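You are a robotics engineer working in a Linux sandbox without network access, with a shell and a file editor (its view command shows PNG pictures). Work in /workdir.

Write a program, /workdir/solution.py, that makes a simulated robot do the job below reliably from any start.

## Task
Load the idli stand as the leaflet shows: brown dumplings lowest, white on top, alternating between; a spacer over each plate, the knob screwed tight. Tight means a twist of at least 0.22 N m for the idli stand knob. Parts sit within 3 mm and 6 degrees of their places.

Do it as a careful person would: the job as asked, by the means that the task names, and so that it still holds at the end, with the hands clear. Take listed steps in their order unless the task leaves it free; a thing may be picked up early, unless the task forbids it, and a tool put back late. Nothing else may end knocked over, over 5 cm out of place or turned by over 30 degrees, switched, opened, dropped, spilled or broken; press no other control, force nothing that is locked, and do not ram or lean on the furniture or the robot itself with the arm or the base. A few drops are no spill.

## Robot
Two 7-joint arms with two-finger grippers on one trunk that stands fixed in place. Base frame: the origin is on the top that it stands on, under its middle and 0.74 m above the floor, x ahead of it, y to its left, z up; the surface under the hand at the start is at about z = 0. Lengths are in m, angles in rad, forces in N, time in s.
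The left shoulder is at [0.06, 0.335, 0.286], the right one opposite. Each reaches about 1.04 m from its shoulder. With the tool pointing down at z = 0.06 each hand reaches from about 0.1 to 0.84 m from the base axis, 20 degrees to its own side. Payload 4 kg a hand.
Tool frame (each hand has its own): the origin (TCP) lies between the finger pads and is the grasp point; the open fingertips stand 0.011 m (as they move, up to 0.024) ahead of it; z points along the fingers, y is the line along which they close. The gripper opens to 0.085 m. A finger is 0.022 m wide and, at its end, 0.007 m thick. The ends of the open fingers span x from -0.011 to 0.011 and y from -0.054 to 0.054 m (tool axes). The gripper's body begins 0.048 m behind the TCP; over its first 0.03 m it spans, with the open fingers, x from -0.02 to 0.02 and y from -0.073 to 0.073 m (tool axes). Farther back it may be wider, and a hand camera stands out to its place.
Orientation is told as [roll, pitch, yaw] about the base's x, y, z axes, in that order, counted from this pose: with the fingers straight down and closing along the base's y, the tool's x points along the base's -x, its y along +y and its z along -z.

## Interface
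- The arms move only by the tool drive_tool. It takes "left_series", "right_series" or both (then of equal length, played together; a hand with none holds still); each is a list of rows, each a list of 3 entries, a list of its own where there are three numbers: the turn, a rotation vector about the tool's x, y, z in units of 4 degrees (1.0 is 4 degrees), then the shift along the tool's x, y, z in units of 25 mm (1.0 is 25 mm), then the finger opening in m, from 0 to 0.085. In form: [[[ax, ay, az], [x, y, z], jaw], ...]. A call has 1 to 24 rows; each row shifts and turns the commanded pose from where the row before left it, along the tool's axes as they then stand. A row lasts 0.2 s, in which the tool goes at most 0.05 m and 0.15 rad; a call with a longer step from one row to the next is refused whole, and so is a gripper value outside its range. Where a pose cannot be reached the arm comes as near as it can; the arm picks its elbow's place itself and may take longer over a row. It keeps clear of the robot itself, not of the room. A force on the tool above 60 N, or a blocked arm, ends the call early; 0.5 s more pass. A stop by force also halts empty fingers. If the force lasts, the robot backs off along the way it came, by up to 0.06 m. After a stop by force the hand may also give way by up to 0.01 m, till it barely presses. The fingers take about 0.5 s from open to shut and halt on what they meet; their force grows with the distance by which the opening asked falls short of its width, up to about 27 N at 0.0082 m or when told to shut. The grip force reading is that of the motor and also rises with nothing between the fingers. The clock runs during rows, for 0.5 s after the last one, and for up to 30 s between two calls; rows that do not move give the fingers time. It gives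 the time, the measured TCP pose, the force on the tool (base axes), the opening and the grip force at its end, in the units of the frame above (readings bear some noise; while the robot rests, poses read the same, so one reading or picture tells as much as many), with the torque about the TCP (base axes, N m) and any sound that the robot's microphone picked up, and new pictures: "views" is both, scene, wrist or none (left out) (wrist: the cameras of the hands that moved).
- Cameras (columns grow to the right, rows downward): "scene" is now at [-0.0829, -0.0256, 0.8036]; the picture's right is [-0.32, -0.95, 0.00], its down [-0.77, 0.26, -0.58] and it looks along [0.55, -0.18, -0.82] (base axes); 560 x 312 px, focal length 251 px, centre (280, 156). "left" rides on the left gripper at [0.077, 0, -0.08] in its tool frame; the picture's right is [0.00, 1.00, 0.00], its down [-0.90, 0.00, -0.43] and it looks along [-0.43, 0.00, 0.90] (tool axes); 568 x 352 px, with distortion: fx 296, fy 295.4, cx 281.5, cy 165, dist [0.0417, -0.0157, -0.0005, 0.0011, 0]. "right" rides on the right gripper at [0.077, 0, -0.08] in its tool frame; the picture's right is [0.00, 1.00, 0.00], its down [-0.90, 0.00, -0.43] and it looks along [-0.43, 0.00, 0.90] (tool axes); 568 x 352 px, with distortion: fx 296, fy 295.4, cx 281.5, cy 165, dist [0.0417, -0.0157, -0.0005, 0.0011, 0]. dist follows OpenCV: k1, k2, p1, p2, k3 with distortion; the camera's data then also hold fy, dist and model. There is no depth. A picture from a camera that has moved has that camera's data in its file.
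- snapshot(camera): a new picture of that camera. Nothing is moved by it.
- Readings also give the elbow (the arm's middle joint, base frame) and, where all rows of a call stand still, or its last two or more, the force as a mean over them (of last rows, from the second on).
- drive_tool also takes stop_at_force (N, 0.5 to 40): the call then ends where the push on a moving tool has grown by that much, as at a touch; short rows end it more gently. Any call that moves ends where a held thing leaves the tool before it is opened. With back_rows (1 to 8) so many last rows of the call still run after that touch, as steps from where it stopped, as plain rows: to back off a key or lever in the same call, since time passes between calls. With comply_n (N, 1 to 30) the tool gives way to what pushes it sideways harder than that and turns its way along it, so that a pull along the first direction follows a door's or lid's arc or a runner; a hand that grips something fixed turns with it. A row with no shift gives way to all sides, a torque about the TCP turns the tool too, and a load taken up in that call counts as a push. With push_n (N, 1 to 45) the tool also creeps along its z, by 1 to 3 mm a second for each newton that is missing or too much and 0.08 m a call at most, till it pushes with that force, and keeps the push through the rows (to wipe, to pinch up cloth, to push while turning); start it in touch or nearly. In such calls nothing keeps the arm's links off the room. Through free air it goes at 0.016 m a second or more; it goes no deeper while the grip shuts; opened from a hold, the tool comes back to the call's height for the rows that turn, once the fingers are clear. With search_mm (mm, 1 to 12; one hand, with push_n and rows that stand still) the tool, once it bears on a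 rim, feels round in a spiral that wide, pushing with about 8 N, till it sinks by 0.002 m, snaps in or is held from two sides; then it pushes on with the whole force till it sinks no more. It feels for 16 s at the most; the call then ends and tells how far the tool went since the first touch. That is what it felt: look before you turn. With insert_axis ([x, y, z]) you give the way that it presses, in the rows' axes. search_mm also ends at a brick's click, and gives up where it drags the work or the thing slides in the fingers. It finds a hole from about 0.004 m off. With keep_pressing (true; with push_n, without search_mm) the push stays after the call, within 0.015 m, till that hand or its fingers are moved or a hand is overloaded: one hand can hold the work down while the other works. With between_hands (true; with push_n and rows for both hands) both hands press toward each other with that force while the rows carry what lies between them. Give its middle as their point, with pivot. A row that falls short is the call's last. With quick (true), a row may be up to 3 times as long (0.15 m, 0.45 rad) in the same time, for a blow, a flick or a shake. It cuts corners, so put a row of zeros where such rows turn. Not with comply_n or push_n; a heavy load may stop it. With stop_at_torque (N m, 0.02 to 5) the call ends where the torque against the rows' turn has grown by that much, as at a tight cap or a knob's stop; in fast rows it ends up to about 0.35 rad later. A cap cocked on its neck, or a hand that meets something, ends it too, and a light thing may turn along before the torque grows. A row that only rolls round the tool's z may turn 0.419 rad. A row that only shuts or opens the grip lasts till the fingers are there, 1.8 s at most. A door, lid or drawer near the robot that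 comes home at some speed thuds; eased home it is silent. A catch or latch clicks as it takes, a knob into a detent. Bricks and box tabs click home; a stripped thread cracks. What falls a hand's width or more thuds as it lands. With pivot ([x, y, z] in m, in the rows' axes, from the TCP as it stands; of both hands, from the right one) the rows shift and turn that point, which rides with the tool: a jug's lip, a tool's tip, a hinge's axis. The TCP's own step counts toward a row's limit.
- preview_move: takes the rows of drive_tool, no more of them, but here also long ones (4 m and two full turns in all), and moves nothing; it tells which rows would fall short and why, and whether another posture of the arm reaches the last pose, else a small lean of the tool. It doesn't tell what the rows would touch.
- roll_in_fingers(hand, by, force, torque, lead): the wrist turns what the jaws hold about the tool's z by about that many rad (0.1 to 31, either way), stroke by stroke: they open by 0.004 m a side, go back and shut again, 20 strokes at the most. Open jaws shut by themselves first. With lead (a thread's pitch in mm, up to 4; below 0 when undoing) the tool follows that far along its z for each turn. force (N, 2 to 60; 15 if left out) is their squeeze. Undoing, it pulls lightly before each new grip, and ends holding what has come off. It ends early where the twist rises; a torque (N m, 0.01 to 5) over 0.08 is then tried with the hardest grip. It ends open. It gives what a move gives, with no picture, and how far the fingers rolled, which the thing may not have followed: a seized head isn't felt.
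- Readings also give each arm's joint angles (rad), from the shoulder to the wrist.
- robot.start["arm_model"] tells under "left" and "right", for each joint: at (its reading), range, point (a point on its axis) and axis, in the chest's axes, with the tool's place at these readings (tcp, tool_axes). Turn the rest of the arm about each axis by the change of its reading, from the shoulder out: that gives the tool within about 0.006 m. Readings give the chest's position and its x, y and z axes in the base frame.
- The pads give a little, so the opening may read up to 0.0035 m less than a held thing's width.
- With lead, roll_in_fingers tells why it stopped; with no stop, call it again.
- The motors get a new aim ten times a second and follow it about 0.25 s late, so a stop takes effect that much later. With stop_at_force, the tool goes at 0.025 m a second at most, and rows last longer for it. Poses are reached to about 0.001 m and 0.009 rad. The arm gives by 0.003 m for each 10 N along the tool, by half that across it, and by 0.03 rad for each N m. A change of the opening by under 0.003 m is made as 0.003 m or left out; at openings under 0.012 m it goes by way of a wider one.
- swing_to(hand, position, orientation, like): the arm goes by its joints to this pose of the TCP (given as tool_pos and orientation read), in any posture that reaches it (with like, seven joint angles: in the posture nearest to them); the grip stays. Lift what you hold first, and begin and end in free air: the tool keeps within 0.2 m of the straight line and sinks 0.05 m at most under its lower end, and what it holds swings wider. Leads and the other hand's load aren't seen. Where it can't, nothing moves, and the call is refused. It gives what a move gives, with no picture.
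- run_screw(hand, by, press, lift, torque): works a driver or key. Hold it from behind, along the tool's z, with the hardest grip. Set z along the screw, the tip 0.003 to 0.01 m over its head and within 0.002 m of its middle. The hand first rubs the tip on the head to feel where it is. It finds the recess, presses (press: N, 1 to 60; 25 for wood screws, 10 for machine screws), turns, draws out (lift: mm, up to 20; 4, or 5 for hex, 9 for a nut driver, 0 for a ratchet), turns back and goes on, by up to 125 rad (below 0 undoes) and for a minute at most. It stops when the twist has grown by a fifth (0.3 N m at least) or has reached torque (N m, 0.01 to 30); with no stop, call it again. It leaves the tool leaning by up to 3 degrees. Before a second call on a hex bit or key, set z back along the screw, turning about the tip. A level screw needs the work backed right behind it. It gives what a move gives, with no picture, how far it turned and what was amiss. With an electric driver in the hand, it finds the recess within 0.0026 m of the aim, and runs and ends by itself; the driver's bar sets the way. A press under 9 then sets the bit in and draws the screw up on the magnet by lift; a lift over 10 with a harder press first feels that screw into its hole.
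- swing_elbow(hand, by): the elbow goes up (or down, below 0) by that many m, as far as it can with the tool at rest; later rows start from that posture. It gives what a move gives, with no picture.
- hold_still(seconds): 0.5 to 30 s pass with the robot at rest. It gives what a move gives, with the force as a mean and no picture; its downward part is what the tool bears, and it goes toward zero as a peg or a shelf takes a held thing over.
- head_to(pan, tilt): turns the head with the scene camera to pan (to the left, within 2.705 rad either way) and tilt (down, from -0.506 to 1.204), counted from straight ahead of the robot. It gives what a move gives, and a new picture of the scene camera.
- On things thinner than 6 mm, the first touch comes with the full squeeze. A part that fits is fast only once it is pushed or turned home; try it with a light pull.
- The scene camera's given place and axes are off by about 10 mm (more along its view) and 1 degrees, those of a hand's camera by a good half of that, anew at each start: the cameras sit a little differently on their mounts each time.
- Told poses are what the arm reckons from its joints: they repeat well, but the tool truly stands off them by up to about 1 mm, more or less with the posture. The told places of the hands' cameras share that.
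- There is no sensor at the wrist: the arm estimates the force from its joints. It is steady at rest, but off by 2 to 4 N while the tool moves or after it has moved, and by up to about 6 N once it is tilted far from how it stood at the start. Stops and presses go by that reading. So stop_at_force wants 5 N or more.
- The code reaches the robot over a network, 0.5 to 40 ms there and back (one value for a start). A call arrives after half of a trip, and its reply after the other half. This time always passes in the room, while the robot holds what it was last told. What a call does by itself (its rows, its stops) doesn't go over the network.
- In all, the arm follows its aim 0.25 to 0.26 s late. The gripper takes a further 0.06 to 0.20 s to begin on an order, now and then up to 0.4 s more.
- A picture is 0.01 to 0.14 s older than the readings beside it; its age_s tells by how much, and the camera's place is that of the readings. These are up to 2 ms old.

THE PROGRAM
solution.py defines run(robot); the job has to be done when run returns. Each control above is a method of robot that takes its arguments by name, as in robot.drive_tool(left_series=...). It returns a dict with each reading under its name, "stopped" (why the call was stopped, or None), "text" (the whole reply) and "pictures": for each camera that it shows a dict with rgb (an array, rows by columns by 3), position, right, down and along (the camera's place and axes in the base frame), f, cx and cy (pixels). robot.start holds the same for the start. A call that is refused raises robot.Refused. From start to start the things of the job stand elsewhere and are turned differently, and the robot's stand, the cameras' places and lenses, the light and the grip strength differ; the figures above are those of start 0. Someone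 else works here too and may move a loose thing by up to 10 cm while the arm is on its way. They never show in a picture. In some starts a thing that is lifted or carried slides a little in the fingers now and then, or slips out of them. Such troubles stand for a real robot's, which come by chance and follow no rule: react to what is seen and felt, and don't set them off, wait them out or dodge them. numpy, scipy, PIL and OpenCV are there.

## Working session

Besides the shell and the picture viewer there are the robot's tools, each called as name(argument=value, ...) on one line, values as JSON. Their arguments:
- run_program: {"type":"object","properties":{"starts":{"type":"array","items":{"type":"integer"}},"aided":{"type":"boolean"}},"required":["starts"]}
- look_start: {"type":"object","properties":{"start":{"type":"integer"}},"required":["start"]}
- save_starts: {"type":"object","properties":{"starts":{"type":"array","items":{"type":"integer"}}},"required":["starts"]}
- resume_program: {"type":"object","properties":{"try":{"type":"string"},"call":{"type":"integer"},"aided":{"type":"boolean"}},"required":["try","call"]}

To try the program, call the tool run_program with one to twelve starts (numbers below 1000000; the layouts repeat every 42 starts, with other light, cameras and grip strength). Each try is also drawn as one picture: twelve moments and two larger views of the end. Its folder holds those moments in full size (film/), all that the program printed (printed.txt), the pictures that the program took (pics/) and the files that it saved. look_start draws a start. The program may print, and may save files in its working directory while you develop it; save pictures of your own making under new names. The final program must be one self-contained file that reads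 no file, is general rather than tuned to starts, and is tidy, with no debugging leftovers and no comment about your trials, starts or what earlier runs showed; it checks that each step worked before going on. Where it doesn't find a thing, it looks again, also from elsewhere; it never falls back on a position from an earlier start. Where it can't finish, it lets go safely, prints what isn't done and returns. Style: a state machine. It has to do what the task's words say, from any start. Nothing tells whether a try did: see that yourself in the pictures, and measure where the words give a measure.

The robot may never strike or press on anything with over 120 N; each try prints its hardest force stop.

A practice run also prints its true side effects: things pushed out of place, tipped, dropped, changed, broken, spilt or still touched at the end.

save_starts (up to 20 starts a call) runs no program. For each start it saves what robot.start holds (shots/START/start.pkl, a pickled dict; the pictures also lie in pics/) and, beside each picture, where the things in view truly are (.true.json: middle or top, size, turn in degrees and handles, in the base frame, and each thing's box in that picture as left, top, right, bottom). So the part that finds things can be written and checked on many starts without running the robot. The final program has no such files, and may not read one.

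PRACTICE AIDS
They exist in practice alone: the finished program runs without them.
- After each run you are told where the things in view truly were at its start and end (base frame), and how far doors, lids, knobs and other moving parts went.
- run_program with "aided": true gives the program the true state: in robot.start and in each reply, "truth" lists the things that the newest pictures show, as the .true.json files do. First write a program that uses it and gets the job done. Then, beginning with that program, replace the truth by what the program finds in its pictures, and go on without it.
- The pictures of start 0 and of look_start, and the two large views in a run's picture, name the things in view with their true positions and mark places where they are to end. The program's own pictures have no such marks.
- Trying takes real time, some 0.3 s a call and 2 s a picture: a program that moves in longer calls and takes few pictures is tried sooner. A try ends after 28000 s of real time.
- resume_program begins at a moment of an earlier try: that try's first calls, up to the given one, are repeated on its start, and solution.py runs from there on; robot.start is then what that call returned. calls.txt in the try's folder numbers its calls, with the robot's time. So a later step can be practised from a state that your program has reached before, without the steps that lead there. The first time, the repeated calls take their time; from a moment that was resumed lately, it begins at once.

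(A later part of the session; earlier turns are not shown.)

```bash
cd /workdir; wc -l src/*.py; cat src/m_job.py
```

```text
    88 src/a_head.py
   110 src/b_arm.py
    89 src/d_view.py
   122 src/e_room.py
   147 src/f_things.py
   364 src/f_when_seen.py
   166 src/g_plan.py
   398 src/h_world.py
   227 src/k_rig.py
   831 src/m_job.py
  2542 total

# ---------------------------------------------------------------- the job

@dataclass(frozen=True)
class Step:
    """One part of the leaflet's build."""
    kind: Kind
    tier: int
    well: int = 0

    def __str__(self):
        return "the knob" if self.kind is KNOB else f"{self.kind.name} of tier {self.tier + 1}"


FILLINGS = ((BROWN,) * 4, (BROWN, WHITE) * 2, (WHITE,) * 4)
RECIPE = [step for tier, filling in enumerate(FILLINGS) for step in (
    Step(PLATE, tier), Step(SPACER, tier), *(Step(kind, tier, well) for well, kind in enumerate(filling)))]
RECIPE.append(Step(KNOB, len(FILLINGS)))

MOST_TRIES, MOST_TROUBLES, MOST_TRANSFERS = 12, 60, 25
SNUG = (0.0018, 0.0026)     # how near to its well's middle a dumpling has to be seen: at first, after setbacks
SEAT_TWIST, PROOF_TWIST = 0.45, 0.33
STAND_SHIFTS = np.vstack([ring(radius, 0, 16) for radius in (0.02, 0.03, 0.04, 0.046)])

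State = Enum("State", "SURVEY SEARCH LOCATE INSPECT CALIBRATE CHOOSE AIM PICK CARRY THREAD FILL SCREW TIGHTEN "
                      "CHECK RECOVER PUT_BACK SET_DOWN FINISH GIVE_UP END")


class Job:
    """The state machine. Each state is the method of that name, and returns the next state."""

    def __init__(self, robot):
        self.rig = Rig(robot)
        self.world = World({side: hand.arm for side, hand in self.rig.hands.items()})
        self.hand = self.rig.hands["right"]     # the hand at work; the other one is parked
        self.plan = None                        # the transfer under way
        self.cut_off = []                       # (side, joints) of postures to which no way was found
        self.done = 0                           # steps of the recipe that are done
        self.tries = 0                          # setbacks at the present step
        self.fumbles = 0                        # setbacks with the part that is in the hand
        self.troubles = 0
        self.transfers = 0                      # parts that were moved to other places than the stand
        self.hints = []                         # where missing parts were last known to be
        self.searches = 0                       # searches that did not find every part
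        self.written_off = 0                    # parts that the last search did not find
        self.unsure = False                     # whether a part went to the stand and has not been checked
        self.astray = False                     # whether the stand was missed at its place
        self.tight = False                      # whether the knob has borne the proof twist

    def run(self):
        state = State.SURVEY
        while state is not State.END:
            try:
                state = getattr(self, state.name.lower())()
            except Trouble as trouble:
                print(f"{state.name}: {trouble}")
                self.tries += 1
                self.troubles += 1
                if state in (State.FINISH, State.GIVE_UP):
                    state = State.END
                elif self.tries > MOST_TRIES or self.troubles > MOST_TROUBLES:
                    state = State.GIVE_UP
                else:
                    state = State.RECOVER if self.world.tray else State.SURVEY

    # ------------------------------------------------------------ helpers

    def joints(self):
        return {side: hand.joints for side, hand in self.rig.hands.items()}

    def goal(self):
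        """Where the present step's part belongs, by the latest look at the stand."""
        step, top = RECIPE[self.done], self.world.top()
        seat = at_height(top.at, COLLAR_TOP + TIER * step.tier)
        if step.kind is PLATE:
            first = self.world.stack[0] if self.world.stack else top
            return Thing(PLATE, seat, turn(2, first.yaw + 45 * DEG * step.tier))
        if step.kind in DUMPLINGS:
            return Thing(step.kind, well_of(top, step.well))
        return Thing(step.kind, seat + HUB_TOP * UP * (step.kind is SPACER))

    def snug(self):
        return np.interp(self.tries, (0, 3), SNUG)

    def building(self):
        """Whether the transfer under way goes onto the stand, rather than to a spot on the table."""
        return self.world.on_stand(self.plan.goal)

    def follow(self, hand, goal, obstacles):
        """Swings a hand to a posture; False if there is no free way."""
        if travel_cost(hand.joints, goal) < 0.02:
            return True
        upright = hand.pose[1].T @ UP if hand.load else None
        stops = route(hand.arm, obstacles, hand.joints, goal, hand.balls(), upright)
        for joints in stops or []:
            hand.swing(joints)
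        return stops is not None

    def park(self, hand):
        other, rest = self.rig.hands[opposite(hand.side)], self.world.parked[hand.side]
        if travel_cost(hand.joints, rest) > 0.3 and not self.follow(
                hand, rest, self.world.obstacles((other.side, other.joints))):
            raise Trouble(f"no free way to park the {hand.side} arm")

    def try_travel(self, side, joints):
        """Makes this the hand at work and takes it to a posture; False if there is no free way."""
        self.park(self.rig.hands[opposite(side)])
        self.hand = self.rig.hands[side]
        return self.follow(self.hand, joints, self.world.around(side))

    def travel(self, side, joints):
        if not self.try_travel(side, joints):
            raise Trouble(f"no free way for the {side} arm")

    def reluctance(self, side):
        """A cost for changing to the other hand; a higher one if its camera has yet to be measured."""
        if side == self.hand.side:
            return 0.0
        return 1.5 if self.rig.hands[side].mount is None and self.hand.mount is not None else 0.5

    def tour(self, side, choices):
        """Pictures from some of these postures, each as unlike the earlier ones as can be."""
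        choices = np.reshape(choices, (-1, 7))
        positions, axes = self.world.arms[side].forward(choices)[:2]
        traits = np.c_[axes[:, :, 0], 2 * axes[:, :, 2], 6 * positions]
        novelty = np.full(len(choices), 3.0)
        for _ in range(min(len(choices), 10)):
            best = np.argmax(novelty - 0.12 * travel_cost(choices, self.rig.hands[side].joints))
            novelty = np.minimum(novelty, np.linalg.norm(traits - traits[best], axis=1))
            if self.try_travel(side, choices[best]):
                yield self.hand.look()

    def look_at(self, point, distance, sides=SIDES, leans=(20, 40, 60), part=None):
        """A picture of a point, by the hand that gets one most easily; None if neither does.

        With `part`, nothing may stand between the camera and that part.
        """
        options = []
        for side in sides:
            now = self.rig.hands[side].joints
            rated = [(cost + 0.3 * travel_cost(joints, now) + self.reluctance(side), side, joints)
                     for cost, joints in self.world.viewpoints(side, point, distance, leans)
                     if part is None or self.world.in_sight(side, joints, part)]
            options += sorted(rated, key=itemgetter(0))[:12:4]
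        for _, side, joints in sorted(options, key=itemgetter(0)):
            if self.try_travel(side, joints):
                return self.hand.look()
        return None

    def aim_anew(self, goal):
        """Gives the held part another goal; False if the hand has no good way down to it."""
        world, hand, plan = self.world, self.hand, self.plan
        headings = HEADINGS
        if world.keyed(goal):
            headings = plan.pick_heading + goal.yaw - plan.part.yaw + np.arange(4) * 90 * DEG
        rated = world.approaches(hand.side, goal, plan.place_lean, headings, world.around(hand.side))
        costs = finite(rated.cost + 0.3 * travel_cost(rated.joints, hand.joints)).ravel()
        if costs.min() < 7:
            plan.goal, plan.place_joints = goal, rated.joints.reshape(-1, 7)[costs.argmin()]
        return costs.min() < 7

    def observe(self, view):
        before = list(self.world.loose)
        self.world.observe(view)
        self.hints += [part.at for part in before if part not in self.world.loose]

    def forget(self, part):
        """Strikes a part off the list, so that it is looked for anew."""
        if part in self.world.loose:
            self.world.loose.remove(part)
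        self.world.fallen |= part.upset or bool(self.world.plate_under(part))
        self.hints.append(part.at)

    def missing(self):
        return sum(max(self.world.lacking(kind), 0) for kind in SUPPLY) + (self.world.stand is None)

    # ------------------------------------------------------------ getting to know the table

    def survey(self):
        """Finds the table, the leaflet and the tray, and gets both arms out of the way."""
        world = self.world
        views = [self.rig.masked(View(self.rig.robot.snapshot(camera="scene")["pictures"]["scene"]))]
        for hand in self.rig.hands.values():
            hand.move(at_height(hand.pose[0], 0.45), step=0.04)
        views += [self.rig.look_from_head(pan, 0.95) for pan in (-0.7, 0.7, 0.0)]
        world.table, world.leaflet = find_leaflet(views, find_table(views))
        world.choose_parking()
        tray = find_tray(views, world.table.centre, 0.7, 0.006)
        view = self.look_at(world.leaflet.world((0, -LEAFLET_DEPTH / 2, 0)), 0.42)
        if view:
            rough, world.leaflet = world.leaflet, refine_leaflet([view], world.leaflet)
            world.table = Patch(world.table.centre + world.leaflet.centre - rough.centre,
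                                world.leaflet.heading, TABLE_SIZE)
        self.look_at_tray(tray.centre)
        return State.SEARCH

    def look_at_tray(self, around):
        view = self.look_at(around, 0.40)
        if view is None:
            raise Trouble("neither hand can look at the tray")
        self.world.tray = find_tray([view], around, 0.24, 0.002)
        self.observe(view)

    def search(self):
        """Looks over the table, closer and from elsewhere each round, until no part is missing."""
        world, hints = self.world, []
        if world.lacking(BROWN) + world.lacking(WHITE) > 0 and any(world.tray.inset(hint) > 0 for hint in self.hints):
            self.look_at_tray(world.tray.centre)
        for hint in reversed(self.hints):
            if len(hints) < 3 and all(gap(hint, other) > 0.08 for other in hints):
                hints.append(at_height(hint, 0))
        looks = [(hint, distance, None) for distance in (0.30, 0.40) for hint in hints]
        if world.fallen and world.stack:    # under the rim of the plates
            looks += [(point, 0.25, Thing(SPACER, point))
                      for point in world.stand.at + ring(PLATE.radius - 0.004, 0, 4, self.searches)]
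        aside = 0.06 * min(self.searches, 1) * flat(2.4 * self.searches)
        for distance, columns, rows in ((0.40, (0, -0.3, 0.3), (0.08, -0.18)),
                                        (0.32, (-0.12, 0.12, -0.36, 0.36, -0.56, 0.56), (0.14, -0.08, -0.3))):
            looks += [(world.table.world((x, y, 0)) + aside, distance, None) for x in columns for y in rows]
        for point, distance, part in looks:
            if not self.missing():
                break
            view = self.look_at(point, distance, part=part)
            if view:
                self.observe(view)
        self.hints, self.written_off = [], self.missing()
        self.searches += self.written_off > 0
        if world.stand is None or not self.candidates():
            world.fallen, world.mirages = world.stand is not None, []
            raise Trouble(f"nothing found for {RECIPE[self.done]}" if world.stand else "the stand is not found")
        return State.CHOOSE

    def locate(self):
        """Looks for the stand round its last place."""
        world = self.world
        for distance, leans in ((0.42, (20, 40, 60)), (0.34, (20, 40, 60)), (0.48, (0, 20))):
            view = self.look_at(world.top().at, distance, leans=leans)
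            if view and world.follow_stand(view):
                self.astray = False
                return State.CHOOSE
        raise Trouble("the stand is not found")

    def inspect(self):
        """Looks at a part that has fallen from three sides, to learn how it lies."""
        world = self.world
        guess = next(part for part in world.loose if part.doubt)
        first = next(filter(None, (self.look_at(guess.middle, distance, part=part)
                                   for part in (guess, None) for distance in (0.17, 0.28))), None)
        side, part = self.hand.side, None
        if first:
            choices = [joints for cost, joints in world.viewpoints(side, guess.middle, 0.20, (-25, -15, 60))
                       if cost < 7 and world.in_sight(side, joints, guess)]
            part = attitude([first, *islice(self.tour(side, choices), 2)], guess)
        world.loose.remove(guess)
        if part is None:
            world.mirages.append(guess)
            self.hints.append(guess.at)
        else:
            part.at[2] += world.floor(part) - part.bottom
            part.credit = 2
            world.loose.append(part)
        return State.CHOOSE

    def calibrate(self):
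        """Measures how the camera sits on the hand, from several views of one plate."""
        world, side = self.world, self.plan.side
        offers = [(plate, [joints for distance in (0.19, 0.26, 0.37) for cost, joints in world.viewpoints(
            side, plate.middle, distance, (20, 42, 3)) if cost < 4])
            for plate in world.loose + [world.top()] if plate.kind is PLATE]
        offers = sorted((offer for offer in offers if len(offer[1]) >= 6),
                        key=lambda offer: len(offer[1]) / (3 if offer[0] in world.stack else 1), reverse=True)
        if not offers:
            raise Trouble(f"the {side} hand has no good view of a plate")
        plate, choices = offers[self.tries % len(offers)]
        views, sightings = [], []
        for view in self.tour(side, choices):
            guess = Thing(PLATE, plate.at, sightings[0].thing.axes) if sightings else plate
            sighting = find_near(view, guess, STACKED, lambda s: recognised(s) and len(s.holes) >= 6)
            if sighting is None or gap(sighting.thing.at, plate.at) > 0.025:
                self.observe(view)
                if plate not in world.things():
                    raise Trouble("the plate to measure the camera by is not where it was")
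            else:
                views.append(view)
                sightings.append(sighting)
            if len(views) == 7:
                break
        if len(views) < 4:
            raise Trouble("the plate's holes do not show well enough")
        first = sightings[0].thing
        level = Thing(PLATE, at_height(first.at, plate.at[2]), turn(2, first.yaw))
< truncated lines 304-529 >
...s, reach) for reach in (0.003, 0.008)]
        near, far = (sighting.support if in_fingers(sighting) else 0.0 for sighting in fits)
        sighting, support = (fits[1], far) if not near or far > near + 0.12 else (fits[0], near)
        if not support or kind in DUMPLINGS and support < 0.8 and not hand.feels_load():
            return False
        hand.load = sighting.thing.seen_from(*hand.pose)
        return True

    def peek(self):
        """Looks past the held part, whether the stand is still where it was."""
        world, hand, top = self.world, self.hand, self.world.top()
        leans = self.plan.place_lean / DEG - np.array([15, 30] if hand.load.kind is PLATE else [0, 15])
        options = [(cost + 0.3 * travel_cost(joints, hand.joints) + 0.6 * travel_cost(joints, self.plan.place_joints),
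                    joints) for sight in PAST_LOAD for distance in (0.33, 0.40)
                   for cost, joints in world.viewpoints(hand.side, top.middle, distance, leans, sight, hand.balls())]
        for _ in range(2):
            if not options:
                break
            best = min(options, key=itemgetter(0))[1]
            options = [option for option in options if travel_cost(option[1], best) > 0.5]
            if self.try_travel(hand.side, best):
                view = hand.look()
                view.cover(hand.held.place(1.05 * hand.held.skin(24)))
                self.astray = world.follow_stand(view, slack=0.009) is None
                if not self.astray:
                    break
        if self.astray:
            raise Trouble("the stand is not where it was")

    def carry(self):
        """Brings the part over its place, and looks at both."""
        hand, kind = self.hand, self.hand.load.kind
        if kind is STAND:
            return State.SET_DOWN
        if self.plan.part.upset and not hand.feels_load():
            raise Trouble(f"the {kind.name} slipped")
        if self.building() and (kind is PLATE or self.astray):
            self.peek()
        if self.building() and gap(self.goal().at, self.plan.goal.at) > 0.008 and not self.aim_anew(self.goal()):
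            return State.PUT_BACK
        self.travel(hand.side, self.plan.place_joints)
        if self.plan.goal.doubt:
            return State.SET_DOWN
        self.unsure = self.building()
        if kind is KNOB and self.building():
            hand.roll(np.pi - hand.roll_left(-1))
        view = hand.look()
        if not self.check_load(view):
            raise Trouble(f"the {kind.name} does not sit in the fingers as it did")
        if not self.building():
            return State.SET_DOWN
        if kind is not PLATE:
            view.cover(hand.held.place(1.1 * hand.held.skin(24)))
            self.expect_stand(view)
        return State.SCREW if kind is KNOB else State.FILL if kind in DUMPLINGS else State.THREAD

    def present(self, goal, z, **options):
        """Holds the part level over a goal, with its base at height z."""
        hand, part = self.hand, self.hand.held
        axes = Rotation.align_vectors([UP], [part.axes[:, 2]])[0].as_matrix() @ hand.pose[1]
        if self.world.keyed(goal):
            axes = turn(2, wrap(goal.yaw - hand.load.carried_to(np.zeros(3), axes).yaw, 90 * DEG)) @ axes
        hand.reach(at_height(goal.at, z), axes, hand.load.at, **options)

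    def headroom(self, goal):
        """How far the hand may go down, over a goal, till the held part or the fingers are just short of a touch."""
        hand = self.hand
        position, axes = hand.pose
        fingers = position[2] - finger_drop(goal.kind, np.arccos(min(-axes[2, 2], 1)))
        return min(hand.held.bottom - goal.at[2] - 0.002, fingers - self.world.deck(goal))

    def let_go(self, opening):
        """Opens the fingers and goes up from the part."""
        hand, part = self.hand, self.hand.held
        hand.load = None
        hand.grip(opening)
        self.withdraw(part)
        hand.grip(0.085)

    def feel_for_rod(self, goal):
        """Dabs the held part down, each time where the rod is likeliest, until it passes the rod's shoulder."""
        hand = self.hand
        offsets = level_grid((0, 0), 0.004, 0.00025)
        chance = 1 / (1 + (np.linalg.norm(offsets, axis=-1) / 0.0015) ** 2) ** 2
        for _ in range(24):
            best = offsets.reshape(-1, 3)[ndimage.gaussian_filter(chance, 1.5, mode="constant").argmax()]
            self.present(Thing(goal.kind, goal.at + best, goal.axes), ROD_TOP + 0.005)
            hand.rise(-0.032, step=0.005, stop_at_force=5)
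            miss = np.linalg.norm(offsets - at_height(hand.held.at - goal.at, 0), axis=-1)
            if hand.held.at[2] > (ROD_TOP + ROD_SHOULDER) / 2:
                chance *= 1 - 0.9 * np.exp(-(miss / 0.0012) ** 4)
            else:
                chance *= (1 - 0.85 * np.exp(-(miss / 0.0006) ** 4)) * (0.05 + np.exp(-(miss / 0.0018) ** 4))
                if hand.held.at[2] > ROD_SHOULDER - 0.007:
                    hand.nudge_down(8)
                if hand.held.at[2] < ROD_SHOULDER - 0.007:
                    return
            hand.rise(ROD_TOP + 0.005 - hand.held.at[2])
        raise Trouble(f"the {goal.kind.name} does not find the rod")

    def thread(self):
        """Lowers a plate or a spacer down the rod until it rests."""
        hand, goal = self.hand, self.goal()
        self.feel_for_rod(goal)
        for _ in range(5):
            hand.rise(goal.at[2] - 0.006 - hand.held.at[2], step=0.006, stop_at_force=6)
            stuck_at = hand.held.at[2]
            if stuck_at < goal.at[2] + 0.003:
                break
            hand.nudge_down(10)
            if hand.held.at[2] > stuck_at - 0.003:
                if stuck_at < goal.at[2] + 0.009:
                    break
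                hand.rise(0.004)
        else:
            raise Trouble(f"the {goal.kind.name} does not go down the rod")
        self.let_go(goal.kind.clear)
        return State.CHECK

    def fill(self):
        """Puts a dumpling into its well, after a close look at the plate."""
        hand, goal, top = self.hand, self.goal(), self.world.top()
        self.present(goal, goal.at[2] + 0.025)
        view = hand.look()
        view.cover(hand.held.place(1.1 * hand.held.skin(24)))
        cover_rod(view, self.world.stand)
        sighting = fit(view, top, STACKED, 0.003)
        if sighting and len(sighting.holes) >= 3:
            well = well_of(sighting.thing, RECIPE[self.done].well)
            if gap(well, goal.at) < 0.004:
                goal.at[:2] = well[:2]
        self.present(goal, hand.held.at[2] - self.headroom(goal), step=0.006, within=0.0005)
        self.let_go(0.044)
        return State.CHECK

    def screw(self):
        """Sets the knob on the rod and gives it the first turn, after which it has to bear a light pull.

        A second look, half a turn from the first one, evens out the camera's error.
        """
        hand, first = self.hand, self.goal().at
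        hand.roll(-hand.roll_left(-1))
        view = hand.look()
        view.cover(hand.held.place(1.1 * hand.held.skin(24)))
        self.expect_stand(view)
        middle = (first + self.goal().at) / 2
        if gap(first, middle) > 0.004:
            raise Trouble("the stand is not where it was")
        aside = 0.0015 * min(self.tries // 2, 1) * flat(2.4 * self.tries)
        self.present(Thing(KNOB, middle + aside), ROD_TOP + 0.006, within=0.0004)
        in_the_air = hand.bears
        hand.rise(-0.014, step=0.003, stop_at_force=6)
        hand.press_down(6)
        hand.roll(hand.roll_left(1), step=0.3, push_n=6)
        if not hand.is_held_down(in_the_air):
            raise Trouble("the knob did not catch the thread")
        hand.load = None
        return State.TIGHTEN

    def tighten(self):
        """Runs the knob down stroke by stroke, pressing the stand to the table, and proves it tight."""
        seat = self.goal().at + 0.004 * UP + grip_offset(KNOB, 0.0, 0.0)
        if np.linalg.norm(self.hand.pose[0] - seat) > 0.02:
            self.travel(self.plan.side, self.plan.place_joints)
            self.expect_stand(self.hand.look())
            self.hand.reach(seat + 0.035 * UP)
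        hand = self.hand

        def regrip(back):
            hand.move(hand.pose[0])
            hand.grip(KNOB.clear)
            if back:
                hand.roll(-hand.roll_left(-1))
            hand.reach(seat, tool_axes(bearing((0, 0), hand.pose[1][:, 0]), 0.0), within=0.001)
            self.take_hold(hand, KNOB)

        for number in range(14):
            regrip(back=True)
            if hand.roll(hand.roll_left(1), step=0.3, push_n=10 if number < 4 else 20, stop_at_torque=SEAT_TWIST):
                regrip(back=hand.roll_left(1) < 1.2)
                if hand.roll(min(hand.roll_left(1), 1.8), step=0.09, push_n=20, stop_at_torque=PROOF_TWIST):
                    break
        else:
            raise Trouble("the knob does not get tight")
        self.tight = True
        hand.grip(KNOB.clear)
        hand.rise(0.07)
        hand.grip(0.085)
        return State.CHECK

    def sight_goal(self, view):
        """The present step's part at its place in a picture, or None."""
        world, kind = self.world, RECIPE[self.done].kind
        if kind is PLATE:
            return world.follow_stand(view, self.goal())
        if world.follow_stand(view) is None:
            return None
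        if kind in DUMPLINGS:
            cover_rod(view, world.stand)
        goal = self.goal()
        if kind is KNOB and not self.tight:
            goal.at[2] += 0.004
        sighting = fit(view, goal, STANDING if kind in DUMPLINGS else STACKED, 0.006)
        return sighting if in_place(sighting, goal) else None

    def check(self):
        """Looks whether the present step's part sits in its place; from elsewhere too, if it does not show."""
        world, kind = self.world, RECIPE[self.done].kind
        fresh, self.unsure = self.unsure, False
        views = chain([self.hand.look()] if fresh else [],
                      (self.look_at(self.goal().at, distance, [self.hand.side], leans)
                       for distance, leans in ((0.22, (20, 40)), (0.28, (0, 40)), (0.40, (20, 40, 60)))))
        for view in filter(None, views):
            sighting = self.sight_goal(view)
            if sighting:
                break
        else:
            self.hints.append(world.stand.at)
            world.fallen = True
            raise Trouble(f"{RECIPE[self.done]} is not seen in its place")
        if kind is KNOB and not self.tight:
            self.unsure = True
            return State.TIGHTEN
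        part, goal = sighting.thing, self.goal()
        if kind in DUMPLINGS and fresh and (world.fallen or self.fumbles) and pleats(view, part) < 0.3:
            world.loose.append(Thing(kind, part.at, doubt=True))
            return State.CHOOSE
        if kind in DUMPLINGS and gap(part.at, goal.at) > self.snug() or world.keyed(goal) and (
                abs(wrap(part.yaw - goal.yaw, 90 * DEG)) > 3 * DEG):
            world.loose.append(Thing(kind, at_height(part.at, goal.at[2]), turn(2, part.yaw)))
            raise Trouble(f"{RECIPE[self.done]} has to be set right")
        world.stack.append(Thing(kind, goal.at, turn(2, part.yaw)))
        self.done, self.tries = self.done + 1, 0
        self.observe(view)
        return State.CHOOSE

    # ------------------------------------------------------------ when it goes otherwise

    def recover(self):
        """Gets the hand clear, and finds out whether it still has its part."""
        world, hand = self.world, self.hand
        hand.aim = hand.pose
        self.fumbles += 1
        if not hand.load:
            hand.grip(max(hand.opening, hand.width + 0.012) if hand.width < 0.07 else 0.085)
        near = world.stand and gap(hand.pose[0], world.stand.at) < 0.15
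        height = max((ROD_TOP + 0.07 if near else 0.12) - hand.pose[0][2], 0.01)
        if hand.rise(height, step=0.015, stop_at_force=10) and hand.load:
            self.let_go(hand.load.kind.clear)
        if hand.load and not self.check_load(hand.look()):
            self.fumbles += 1
            if not hand.feels_load():
                self.hints += [self.plan.part.at, hand.held.at]
                hand.load, world.fallen = None, True
        if hand.load:
            return State.CARRY if self.fumbles < 3 else State.PUT_BACK
        hand.grip(0.085)
        return State.CHECK if self.unsure else State.CHOOSE

    def put_back(self):
        """Takes a part that cannot go on to its goal to a free place, where it can be taken anew."""
        part = self.plan.part
        for point in self.world.free_spots(part, part.at, 30)[self.tries // 3:]:
            goal = Thing(part.kind, point, doubt=bool(part.kind.rests))
            if self.aim_anew(goal) and self.try_travel(self.hand.side, self.plan.place_joints):
                self.unsure = False
                return State.SET_DOWN
        raise Trouble(f"there is no place to put the {part.kind.name} down")

    def set_down(self):
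        """Puts the held part on the table or on the tray."""
        world, hand, goal = self.world, self.hand, self.plan.goal
        if goal.doubt or goal.kind in DUMPLINGS:
            hand.reach(goal.at + 0.05 * UP, point=hand.load.middle, within=0.002)
            hand.rise(-self.headroom(goal), step=0.005, stop_at_force=6)
        else:
            above = 0.01 if goal.kind is STAND else 0.03
            self.present(goal, goal.at[2] + above)
            hand.rise(-above - 0.008, step=0.004, stop_at_force=5)
        self.let_go(goal.kind.clear)
        if goal.kind is STAND:
            world.shift_stand(world.stand.at, goal.at)
        else:
            goal.credit = 2
            world.loose.append(goal)
        self.observe(hand.look())
        self.transfers += 1
        return State.CHOOSE if self.transfers < MOST_TRANSFERS else State.GIVE_UP

    def finish(self):
        self.park(self.hand)
        print("The idli stand is loaded and its knob is tight.")
        return State.END

    def give_up(self):
        """Sets down what is in the hand, gets clear and tells what is left."""
        print(f"Not done: {RECIPE[self.done]} and the {len(RECIPE) - self.done - 1} steps after it.")
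        hand = self.hand
        hand.aim = hand.pose
        with suppress(Trouble):
            if hand.load and hand.load.kind is not STAND:
                hand.rise(max(ROD_TOP + 0.01 - hand.held.bottom, 0.005), step=0.015, stop_at_force=10)
                self.put_back()
                self.set_down()
        with suppress(Trouble):
            if hand.load:
                hand.rise(-hand.held.bottom, step=0.006, stop_at_force=5)
        hand.load = None
        hand.grip(min(hand.width + 0.02, 0.085))
        hand.move(at_height(hand.pose[0], max(hand.pose[0][2], ROD_TOP + 0.09)))
        return State.END


def run(robot):
    Job(robot).run()
```

```bash
cd /workdir; sed -n 300,535p src/m_job.py
```

```text
    def candidates(self):
        """The loose parts that would do for the present step: any that lie on a plate, or else all."""
        world = self.world
        parts = [part for part in world.loose if part.kind is RECIPE[self.done].kind]
        strays = list(filter(world.on_stand, parts)) or list(filter(world.plate_under, parts))
        return sorted(strays or parts, key=lambda part: gap(part.at, self.goal().at))

    def workable(self, options):
        """The first of these transfers for which there is a free way; later ones after setbacks."""
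        world, unlike = self.world, []
        for option in sorted(options, key=lambda option: option.cost + self.reluctance(option.side)):
            if all(option.side != other.side or travel_cost(option.pick_joints, other.pick_joints)
                   + travel_cost(option.place_joints, other.place_joints) > 0.8 for other in unlike):
                unlike.append(option)
        unlike = [option for option in unlike if option.cost < unlike[0].cost + 4]
        skip = self.tries // 2 % max(len(unlike), 1)
        untried = (option for option in unlike[skip:] + unlike[:skip] if all(
            side != option.side or travel_cost(joints, option.pick_joints) > 0.4 for side, joints in self.cut_off))
        for option in islice(untried, 4):
            arm, part = world.arms[option.side], option.part
            position, axes = arm.forward(option.pick_joints)[:2]
            load = part.seen_from(position - world.hover(part), axes)
            now = self.rig.hands[option.side].joints
            if not route(arm, world.around(option.side), now, option.pick_joints, hand_balls(0.085)):
                self.cut_off.append((option.side, option.pick_joints))
            elif part.kind is STAND or route(
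                    arm, world.around(option.side, [part]), option.pick_joints, option.place_joints,
                    np.vstack([hand_balls(part.kind.width), load.balls()]), axes.T @ UP):
                return option
        return None

    def first_workable(self, offers):
        """A workable transfer out of the first few of these lists of transfers that are not empty."""
        return next(filter(None, map(self.workable, islice(filter(None, offers), 3))), None)

    def staging(self, part, goal=None):
        """A transfer that puts a part on a free spot, upright, and where it can be taken for a given goal."""
        world = self.world
        if part.upset:
            return self.workable(world.turnings(part, self.joints()))

        def leads_on(moved):
            onward = world.transfers(moved, goal, world.parked, [part])
            return bool(onward) and onward[0].cost < 5.5 and gap(moved.at, part.at) > 0.05

        spots = (Thing(part.kind, point, turn(2, part.yaw))
                 for point in world.free_spots(part, (part.at + (goal or part).at) / 2, 25))
        return self.first_workable(world.transfers(part, moved, self.joints())
                                   for moved in spots if goal is None or leads_on(moved))

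    def stand_shift(self, points, ease):
        """A transfer that lifts the stand by its rod to the first of these points at which it can be built on."""
        world = self.world
        return self.first_workable(world.transfers(world.stand, Thing(STAND, point), self.joints(), world.stack)
                                   for point in points if world.has_room_at(point) and world.can_build_at(point, ease))

    def clearing(self, part):
        """A transfer that takes a neighbour away from a part that no hand can get at."""
        world = self.world
        rims = {other: gap(other.middle, part.middle) - other.kind.radius for other in world.loose if other is not part}
        if not world.on_stand(part):
            rims[world.stand] = gap(world.stand.at, part.middle) - world.top().kind.radius
        for other in sorted((other for other in rims if rims[other] < 0.06), key=rims.get)[:3]:
            if other is world.stand:
                points = sorted(other.at + STAND_SHIFTS, key=lambda point: -gap(point, part.middle))
                plan = self.stand_shift(points[:len(points) // 4], 4.0)
            else:
                plan = self.staging(other)
            if plan:
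                part.doubt = bool(part.kind.rests)
                return plan
        return None

    def preparation(self):
        """A transfer that is needed before building: the stand into reach, or a small part away from it."""
        world = self.world
        plan = not world.can_build_at(world.stand.at) and self.stand_shift(world.stand.at + STAND_SHIFTS, 2.0)
        if plan:
            return plan
        for part in world.loose:
            if part.kind in (SPACER, KNOB) and not world.stays_in_reach(part):
                height = COLLAR_TOP + (len(FILLINGS) * TIER if part.kind is KNOB else HUB_TOP)
                plan = self.staging(part, Thing(part.kind, at_height(world.stand.at, height)))
                if plan:
                    return plan
        return None

    def choose(self):
        """Picks the next transfer: strays off the plates, toppled parts upright, then the recipe's step."""
        world = self.world
        if self.done == len(RECIPE):
            return State.FINISH
        if self.astray:
            return State.LOCATE
        if world.stand and any(part.doubt for part in world.loose):
            return State.INSPECT
        self.written_off = min(self.written_off, self.missing())
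        if self.missing() > self.written_off or not world.stand or not self.candidates():
            return State.SEARCH
        goal, parts = self.goal(), [part for part in self.candidates() if not part.upset]
        self.cut_off = []
        in_the_way = [part for part in world.loose if part not in parts and (
            world.on_stand(part) or goal.kind is PLATE and world.plate_under(part))]
        if in_the_way:
            plans = (self.staging(part) for part in in_the_way)
        elif parts and goal.kind.rests and np.linalg.norm(parts[0].at - goal.at) < SNUG[0]:
            world.loose.remove(parts[0])
            return State.CHECK
        else:
            plans = chain((self.staging(part) for part in world.loose if part.upset),
                          [self.preparation()] if self.done == 0 else [],
                          (self.workable(world.transfers(part, goal, self.joints())) for part in parts),
                          (self.staging(part, goal) for part in parts),
                          map(self.clearing, self.candidates()))
        self.plan = next(filter(None, plans), None)
        if self.plan is None:
            for part in in_the_way or self.candidates():
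                self.forget(part)
            raise Trouble(f"no way found to place {RECIPE[self.done]}")
        if self.rig.hands[self.plan.side].mount is None:
            return State.CALIBRATE
        return State.AIM if self.plan.goal.kind is PLATE and self.building() else State.PICK

    # ------------------------------------------------------------ one transfer

    def aim(self):
        """Finds the rod from where the plate will be held, as the plate will hide it."""
        self.travel(self.plan.side, self.plan.place_joints)
        self.expect_stand(self.hand.look())
        return State.PICK

    def expect_stand(self, view):
        """Follows the stand in a picture, which has to show it where the transfer under way leads."""
        self.astray = self.world.follow_stand(view) is None
        if self.astray or gap(self.goal().at, self.plan.goal.at) > 0.012:
            raise Trouble("the stand is not where it was")

    def sight_part(self, view, part):
        """A loose part as a picture from just above shows it, or None."""
        world = self.world
        if part is world.stand:
            return world.follow_stand(view) and part
        if part.upset:
            pointing = bearing((0, 0), part.axes[:, 2])
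            return attitude([view], part, [(part.tilt, pointing + off * DEG) for off in (0, -7, 7)])
        accept = (lambda sighting: in_place(sighting, part)) if world.on_stand(part) else confirmed
        sighting = find_near(view, part, STANDING, accept, [other for other in world.things() if other is not part])
        if sighting is None and part.kind is BROWN and world.fallen:
            return attitude([view], part, [(0.0, 0.0)])
        return sighting and sighting.thing

    def pick(self):
        """Looks at the part from above, takes it and lifts it."""
        world, plan = self.world, self.plan
        part, kind, planned = plan.part, plan.part.kind, plan.part.at.copy()
        self.travel(plan.side, plan.pick_joints)
        hand = self.hand
        view = hand.look()
        seen = self.sight_part(view, part)
        if seen is None:
            self.forget(part)
            self.observe(view)
            raise Trouble(f"the {kind.name} is not where it was")
        part.at, part.axes, part.credit = seen.at, seen.axes, 2
        if gap(part.at, planned) > 0.012 and not world.plate_under(part) and not world.on_stand(part):
            part.at[2] += world.ground(part.middle) - part.bottom
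            part.doubt = world.fallen and bool(kind.rests)
        self.observe(view)
        free = world.approaches(plan.side, part, plan.pick_lean, np.array([plan.pick_heading]),
                                world.around(plan.side, world.mounted() if kind is STAND else [part]))
        if gap(part.at, planned) > 0.012 or not np.isfinite(free.cost).any():
            raise Trouble(f"the way down to the {kind.name} has to be planned anew")
        grip = world.grip(part, plan.pick_heading, plan.pick_lean)
        hand.opening = kind.clear
        hand.move(grip + world.hover(part), tool_axes(plan.pick_heading, plan.pick_lean))
        hand.reach(grip + PLUMB_WAY * UP)
        hand.reach(grip, step=0.008, stop_at_force=7)
        self.take_hold(hand, kind, part.upset, part.upset and plan.place_lean == plan.pick_lean)
        hand.load = part.seen_from(*hand.pose)
        hand.load.at[1] -= hand.load.middle[1]
        self.fumbles = 0
        if part in world.loose:
            world.loose.remove(part)
        if kind is STAND:
            hand.rise(0.01)
            return State.SET_DOWN
        self.withdraw(part)
        return State.CARRY

    def withdraw(self, part):
        """Goes up from the grip on a part, with it or without."""
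        grip, hover = self.hand.aim[0], self.world.hover(part)
        for offset in [PLUMB_WAY * UP, hover] if hover[:2].any() else [hover]:
            self.hand.move(grip + offset, step=0.015)

    @staticmethod
    def take_hold(hand, kind, toppled=False, askew=False):
        """Shuts the fingers on a part. The light hold on an upright dumpling may not be felt; a picture will tell."""
        if kind not in DUMPLINGS:
            hand.grip(0.0)
            held = abs(hand.width - kind.width) < (0.011 if askew else 0.004)
        elif toppled:
            held = hand.close_in((0.034, 0.033, 0.032, 0.031, 0.030, 0.029), FIRM_HOLD)
        else:
            held = hand.close_in((0.034, 0.034, 0.033), SOFT_HOLD)
        if not held and (toppled or kind not in DUMPLINGS):
            raise Trouble(f"the fingers did not shut on the {kind.name}")

    def check_load(self, view):
        """Measures how the part sits in the fingers; False if it is not seen there."""
        hand, kind = self.hand, self.hand.load.kind
        if kind not in DUMPLINGS and abs(hand.width - kind.width) > 0.004:
            return False
        along = turn(2, bearing((0, 0), hand.pose[1][:, 1]))
        shifts = {PLATE: (0.003, 0.003), SPACER: (0.002, 0), KNOB: (0.0007, 0.004)}.get(kind, (0.001, 0.002))
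        ways = freedom((0.0005, *shifts), (0.05, 0.02, 0.02) if kind is PLATE else (), along)
        fits = [fit(hand.close_up(view.picture), hand.held, ways, reach) for reach in (0.003, 0.008)]
        near, far = (sighting.support if in_fingers(sighting) else 0.0 for sighting in fits)
        sighting, support = (fits[1], far) if not near or far > near + 0.12 else (fits[0], near)
        if not support or kind in DUMPLINGS and support < 0.8 and not hand.feels_load():
            return False
        hand.load = sighting.thing.seen_from(*hand.pose)
        return True

    def peek(self):
        """Looks past the held part, whether the stand is still where it was."""
        world, hand, top = self.world, self.hand, self.world.top()
        leans = self.plan.place_lean / DEG - np.array([15, 30] if hand.load.kind is PLATE else [0, 15])
        options = [(cost + 0.3 * travel_cost(joints, hand.joints) + 0.6 * travel_cost(joints, self.plan.place_joints),
                    joints) for sight in PAST_LOAD for distance in (0.33, 0.40)
                   for cost, joints in world.viewpoints(hand.side, top.middle, distance, leans, sight, hand.balls())]
        for _ in range(2):
            if not options:
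                break
            best = min(options, key=itemgetter(0))[1]
```

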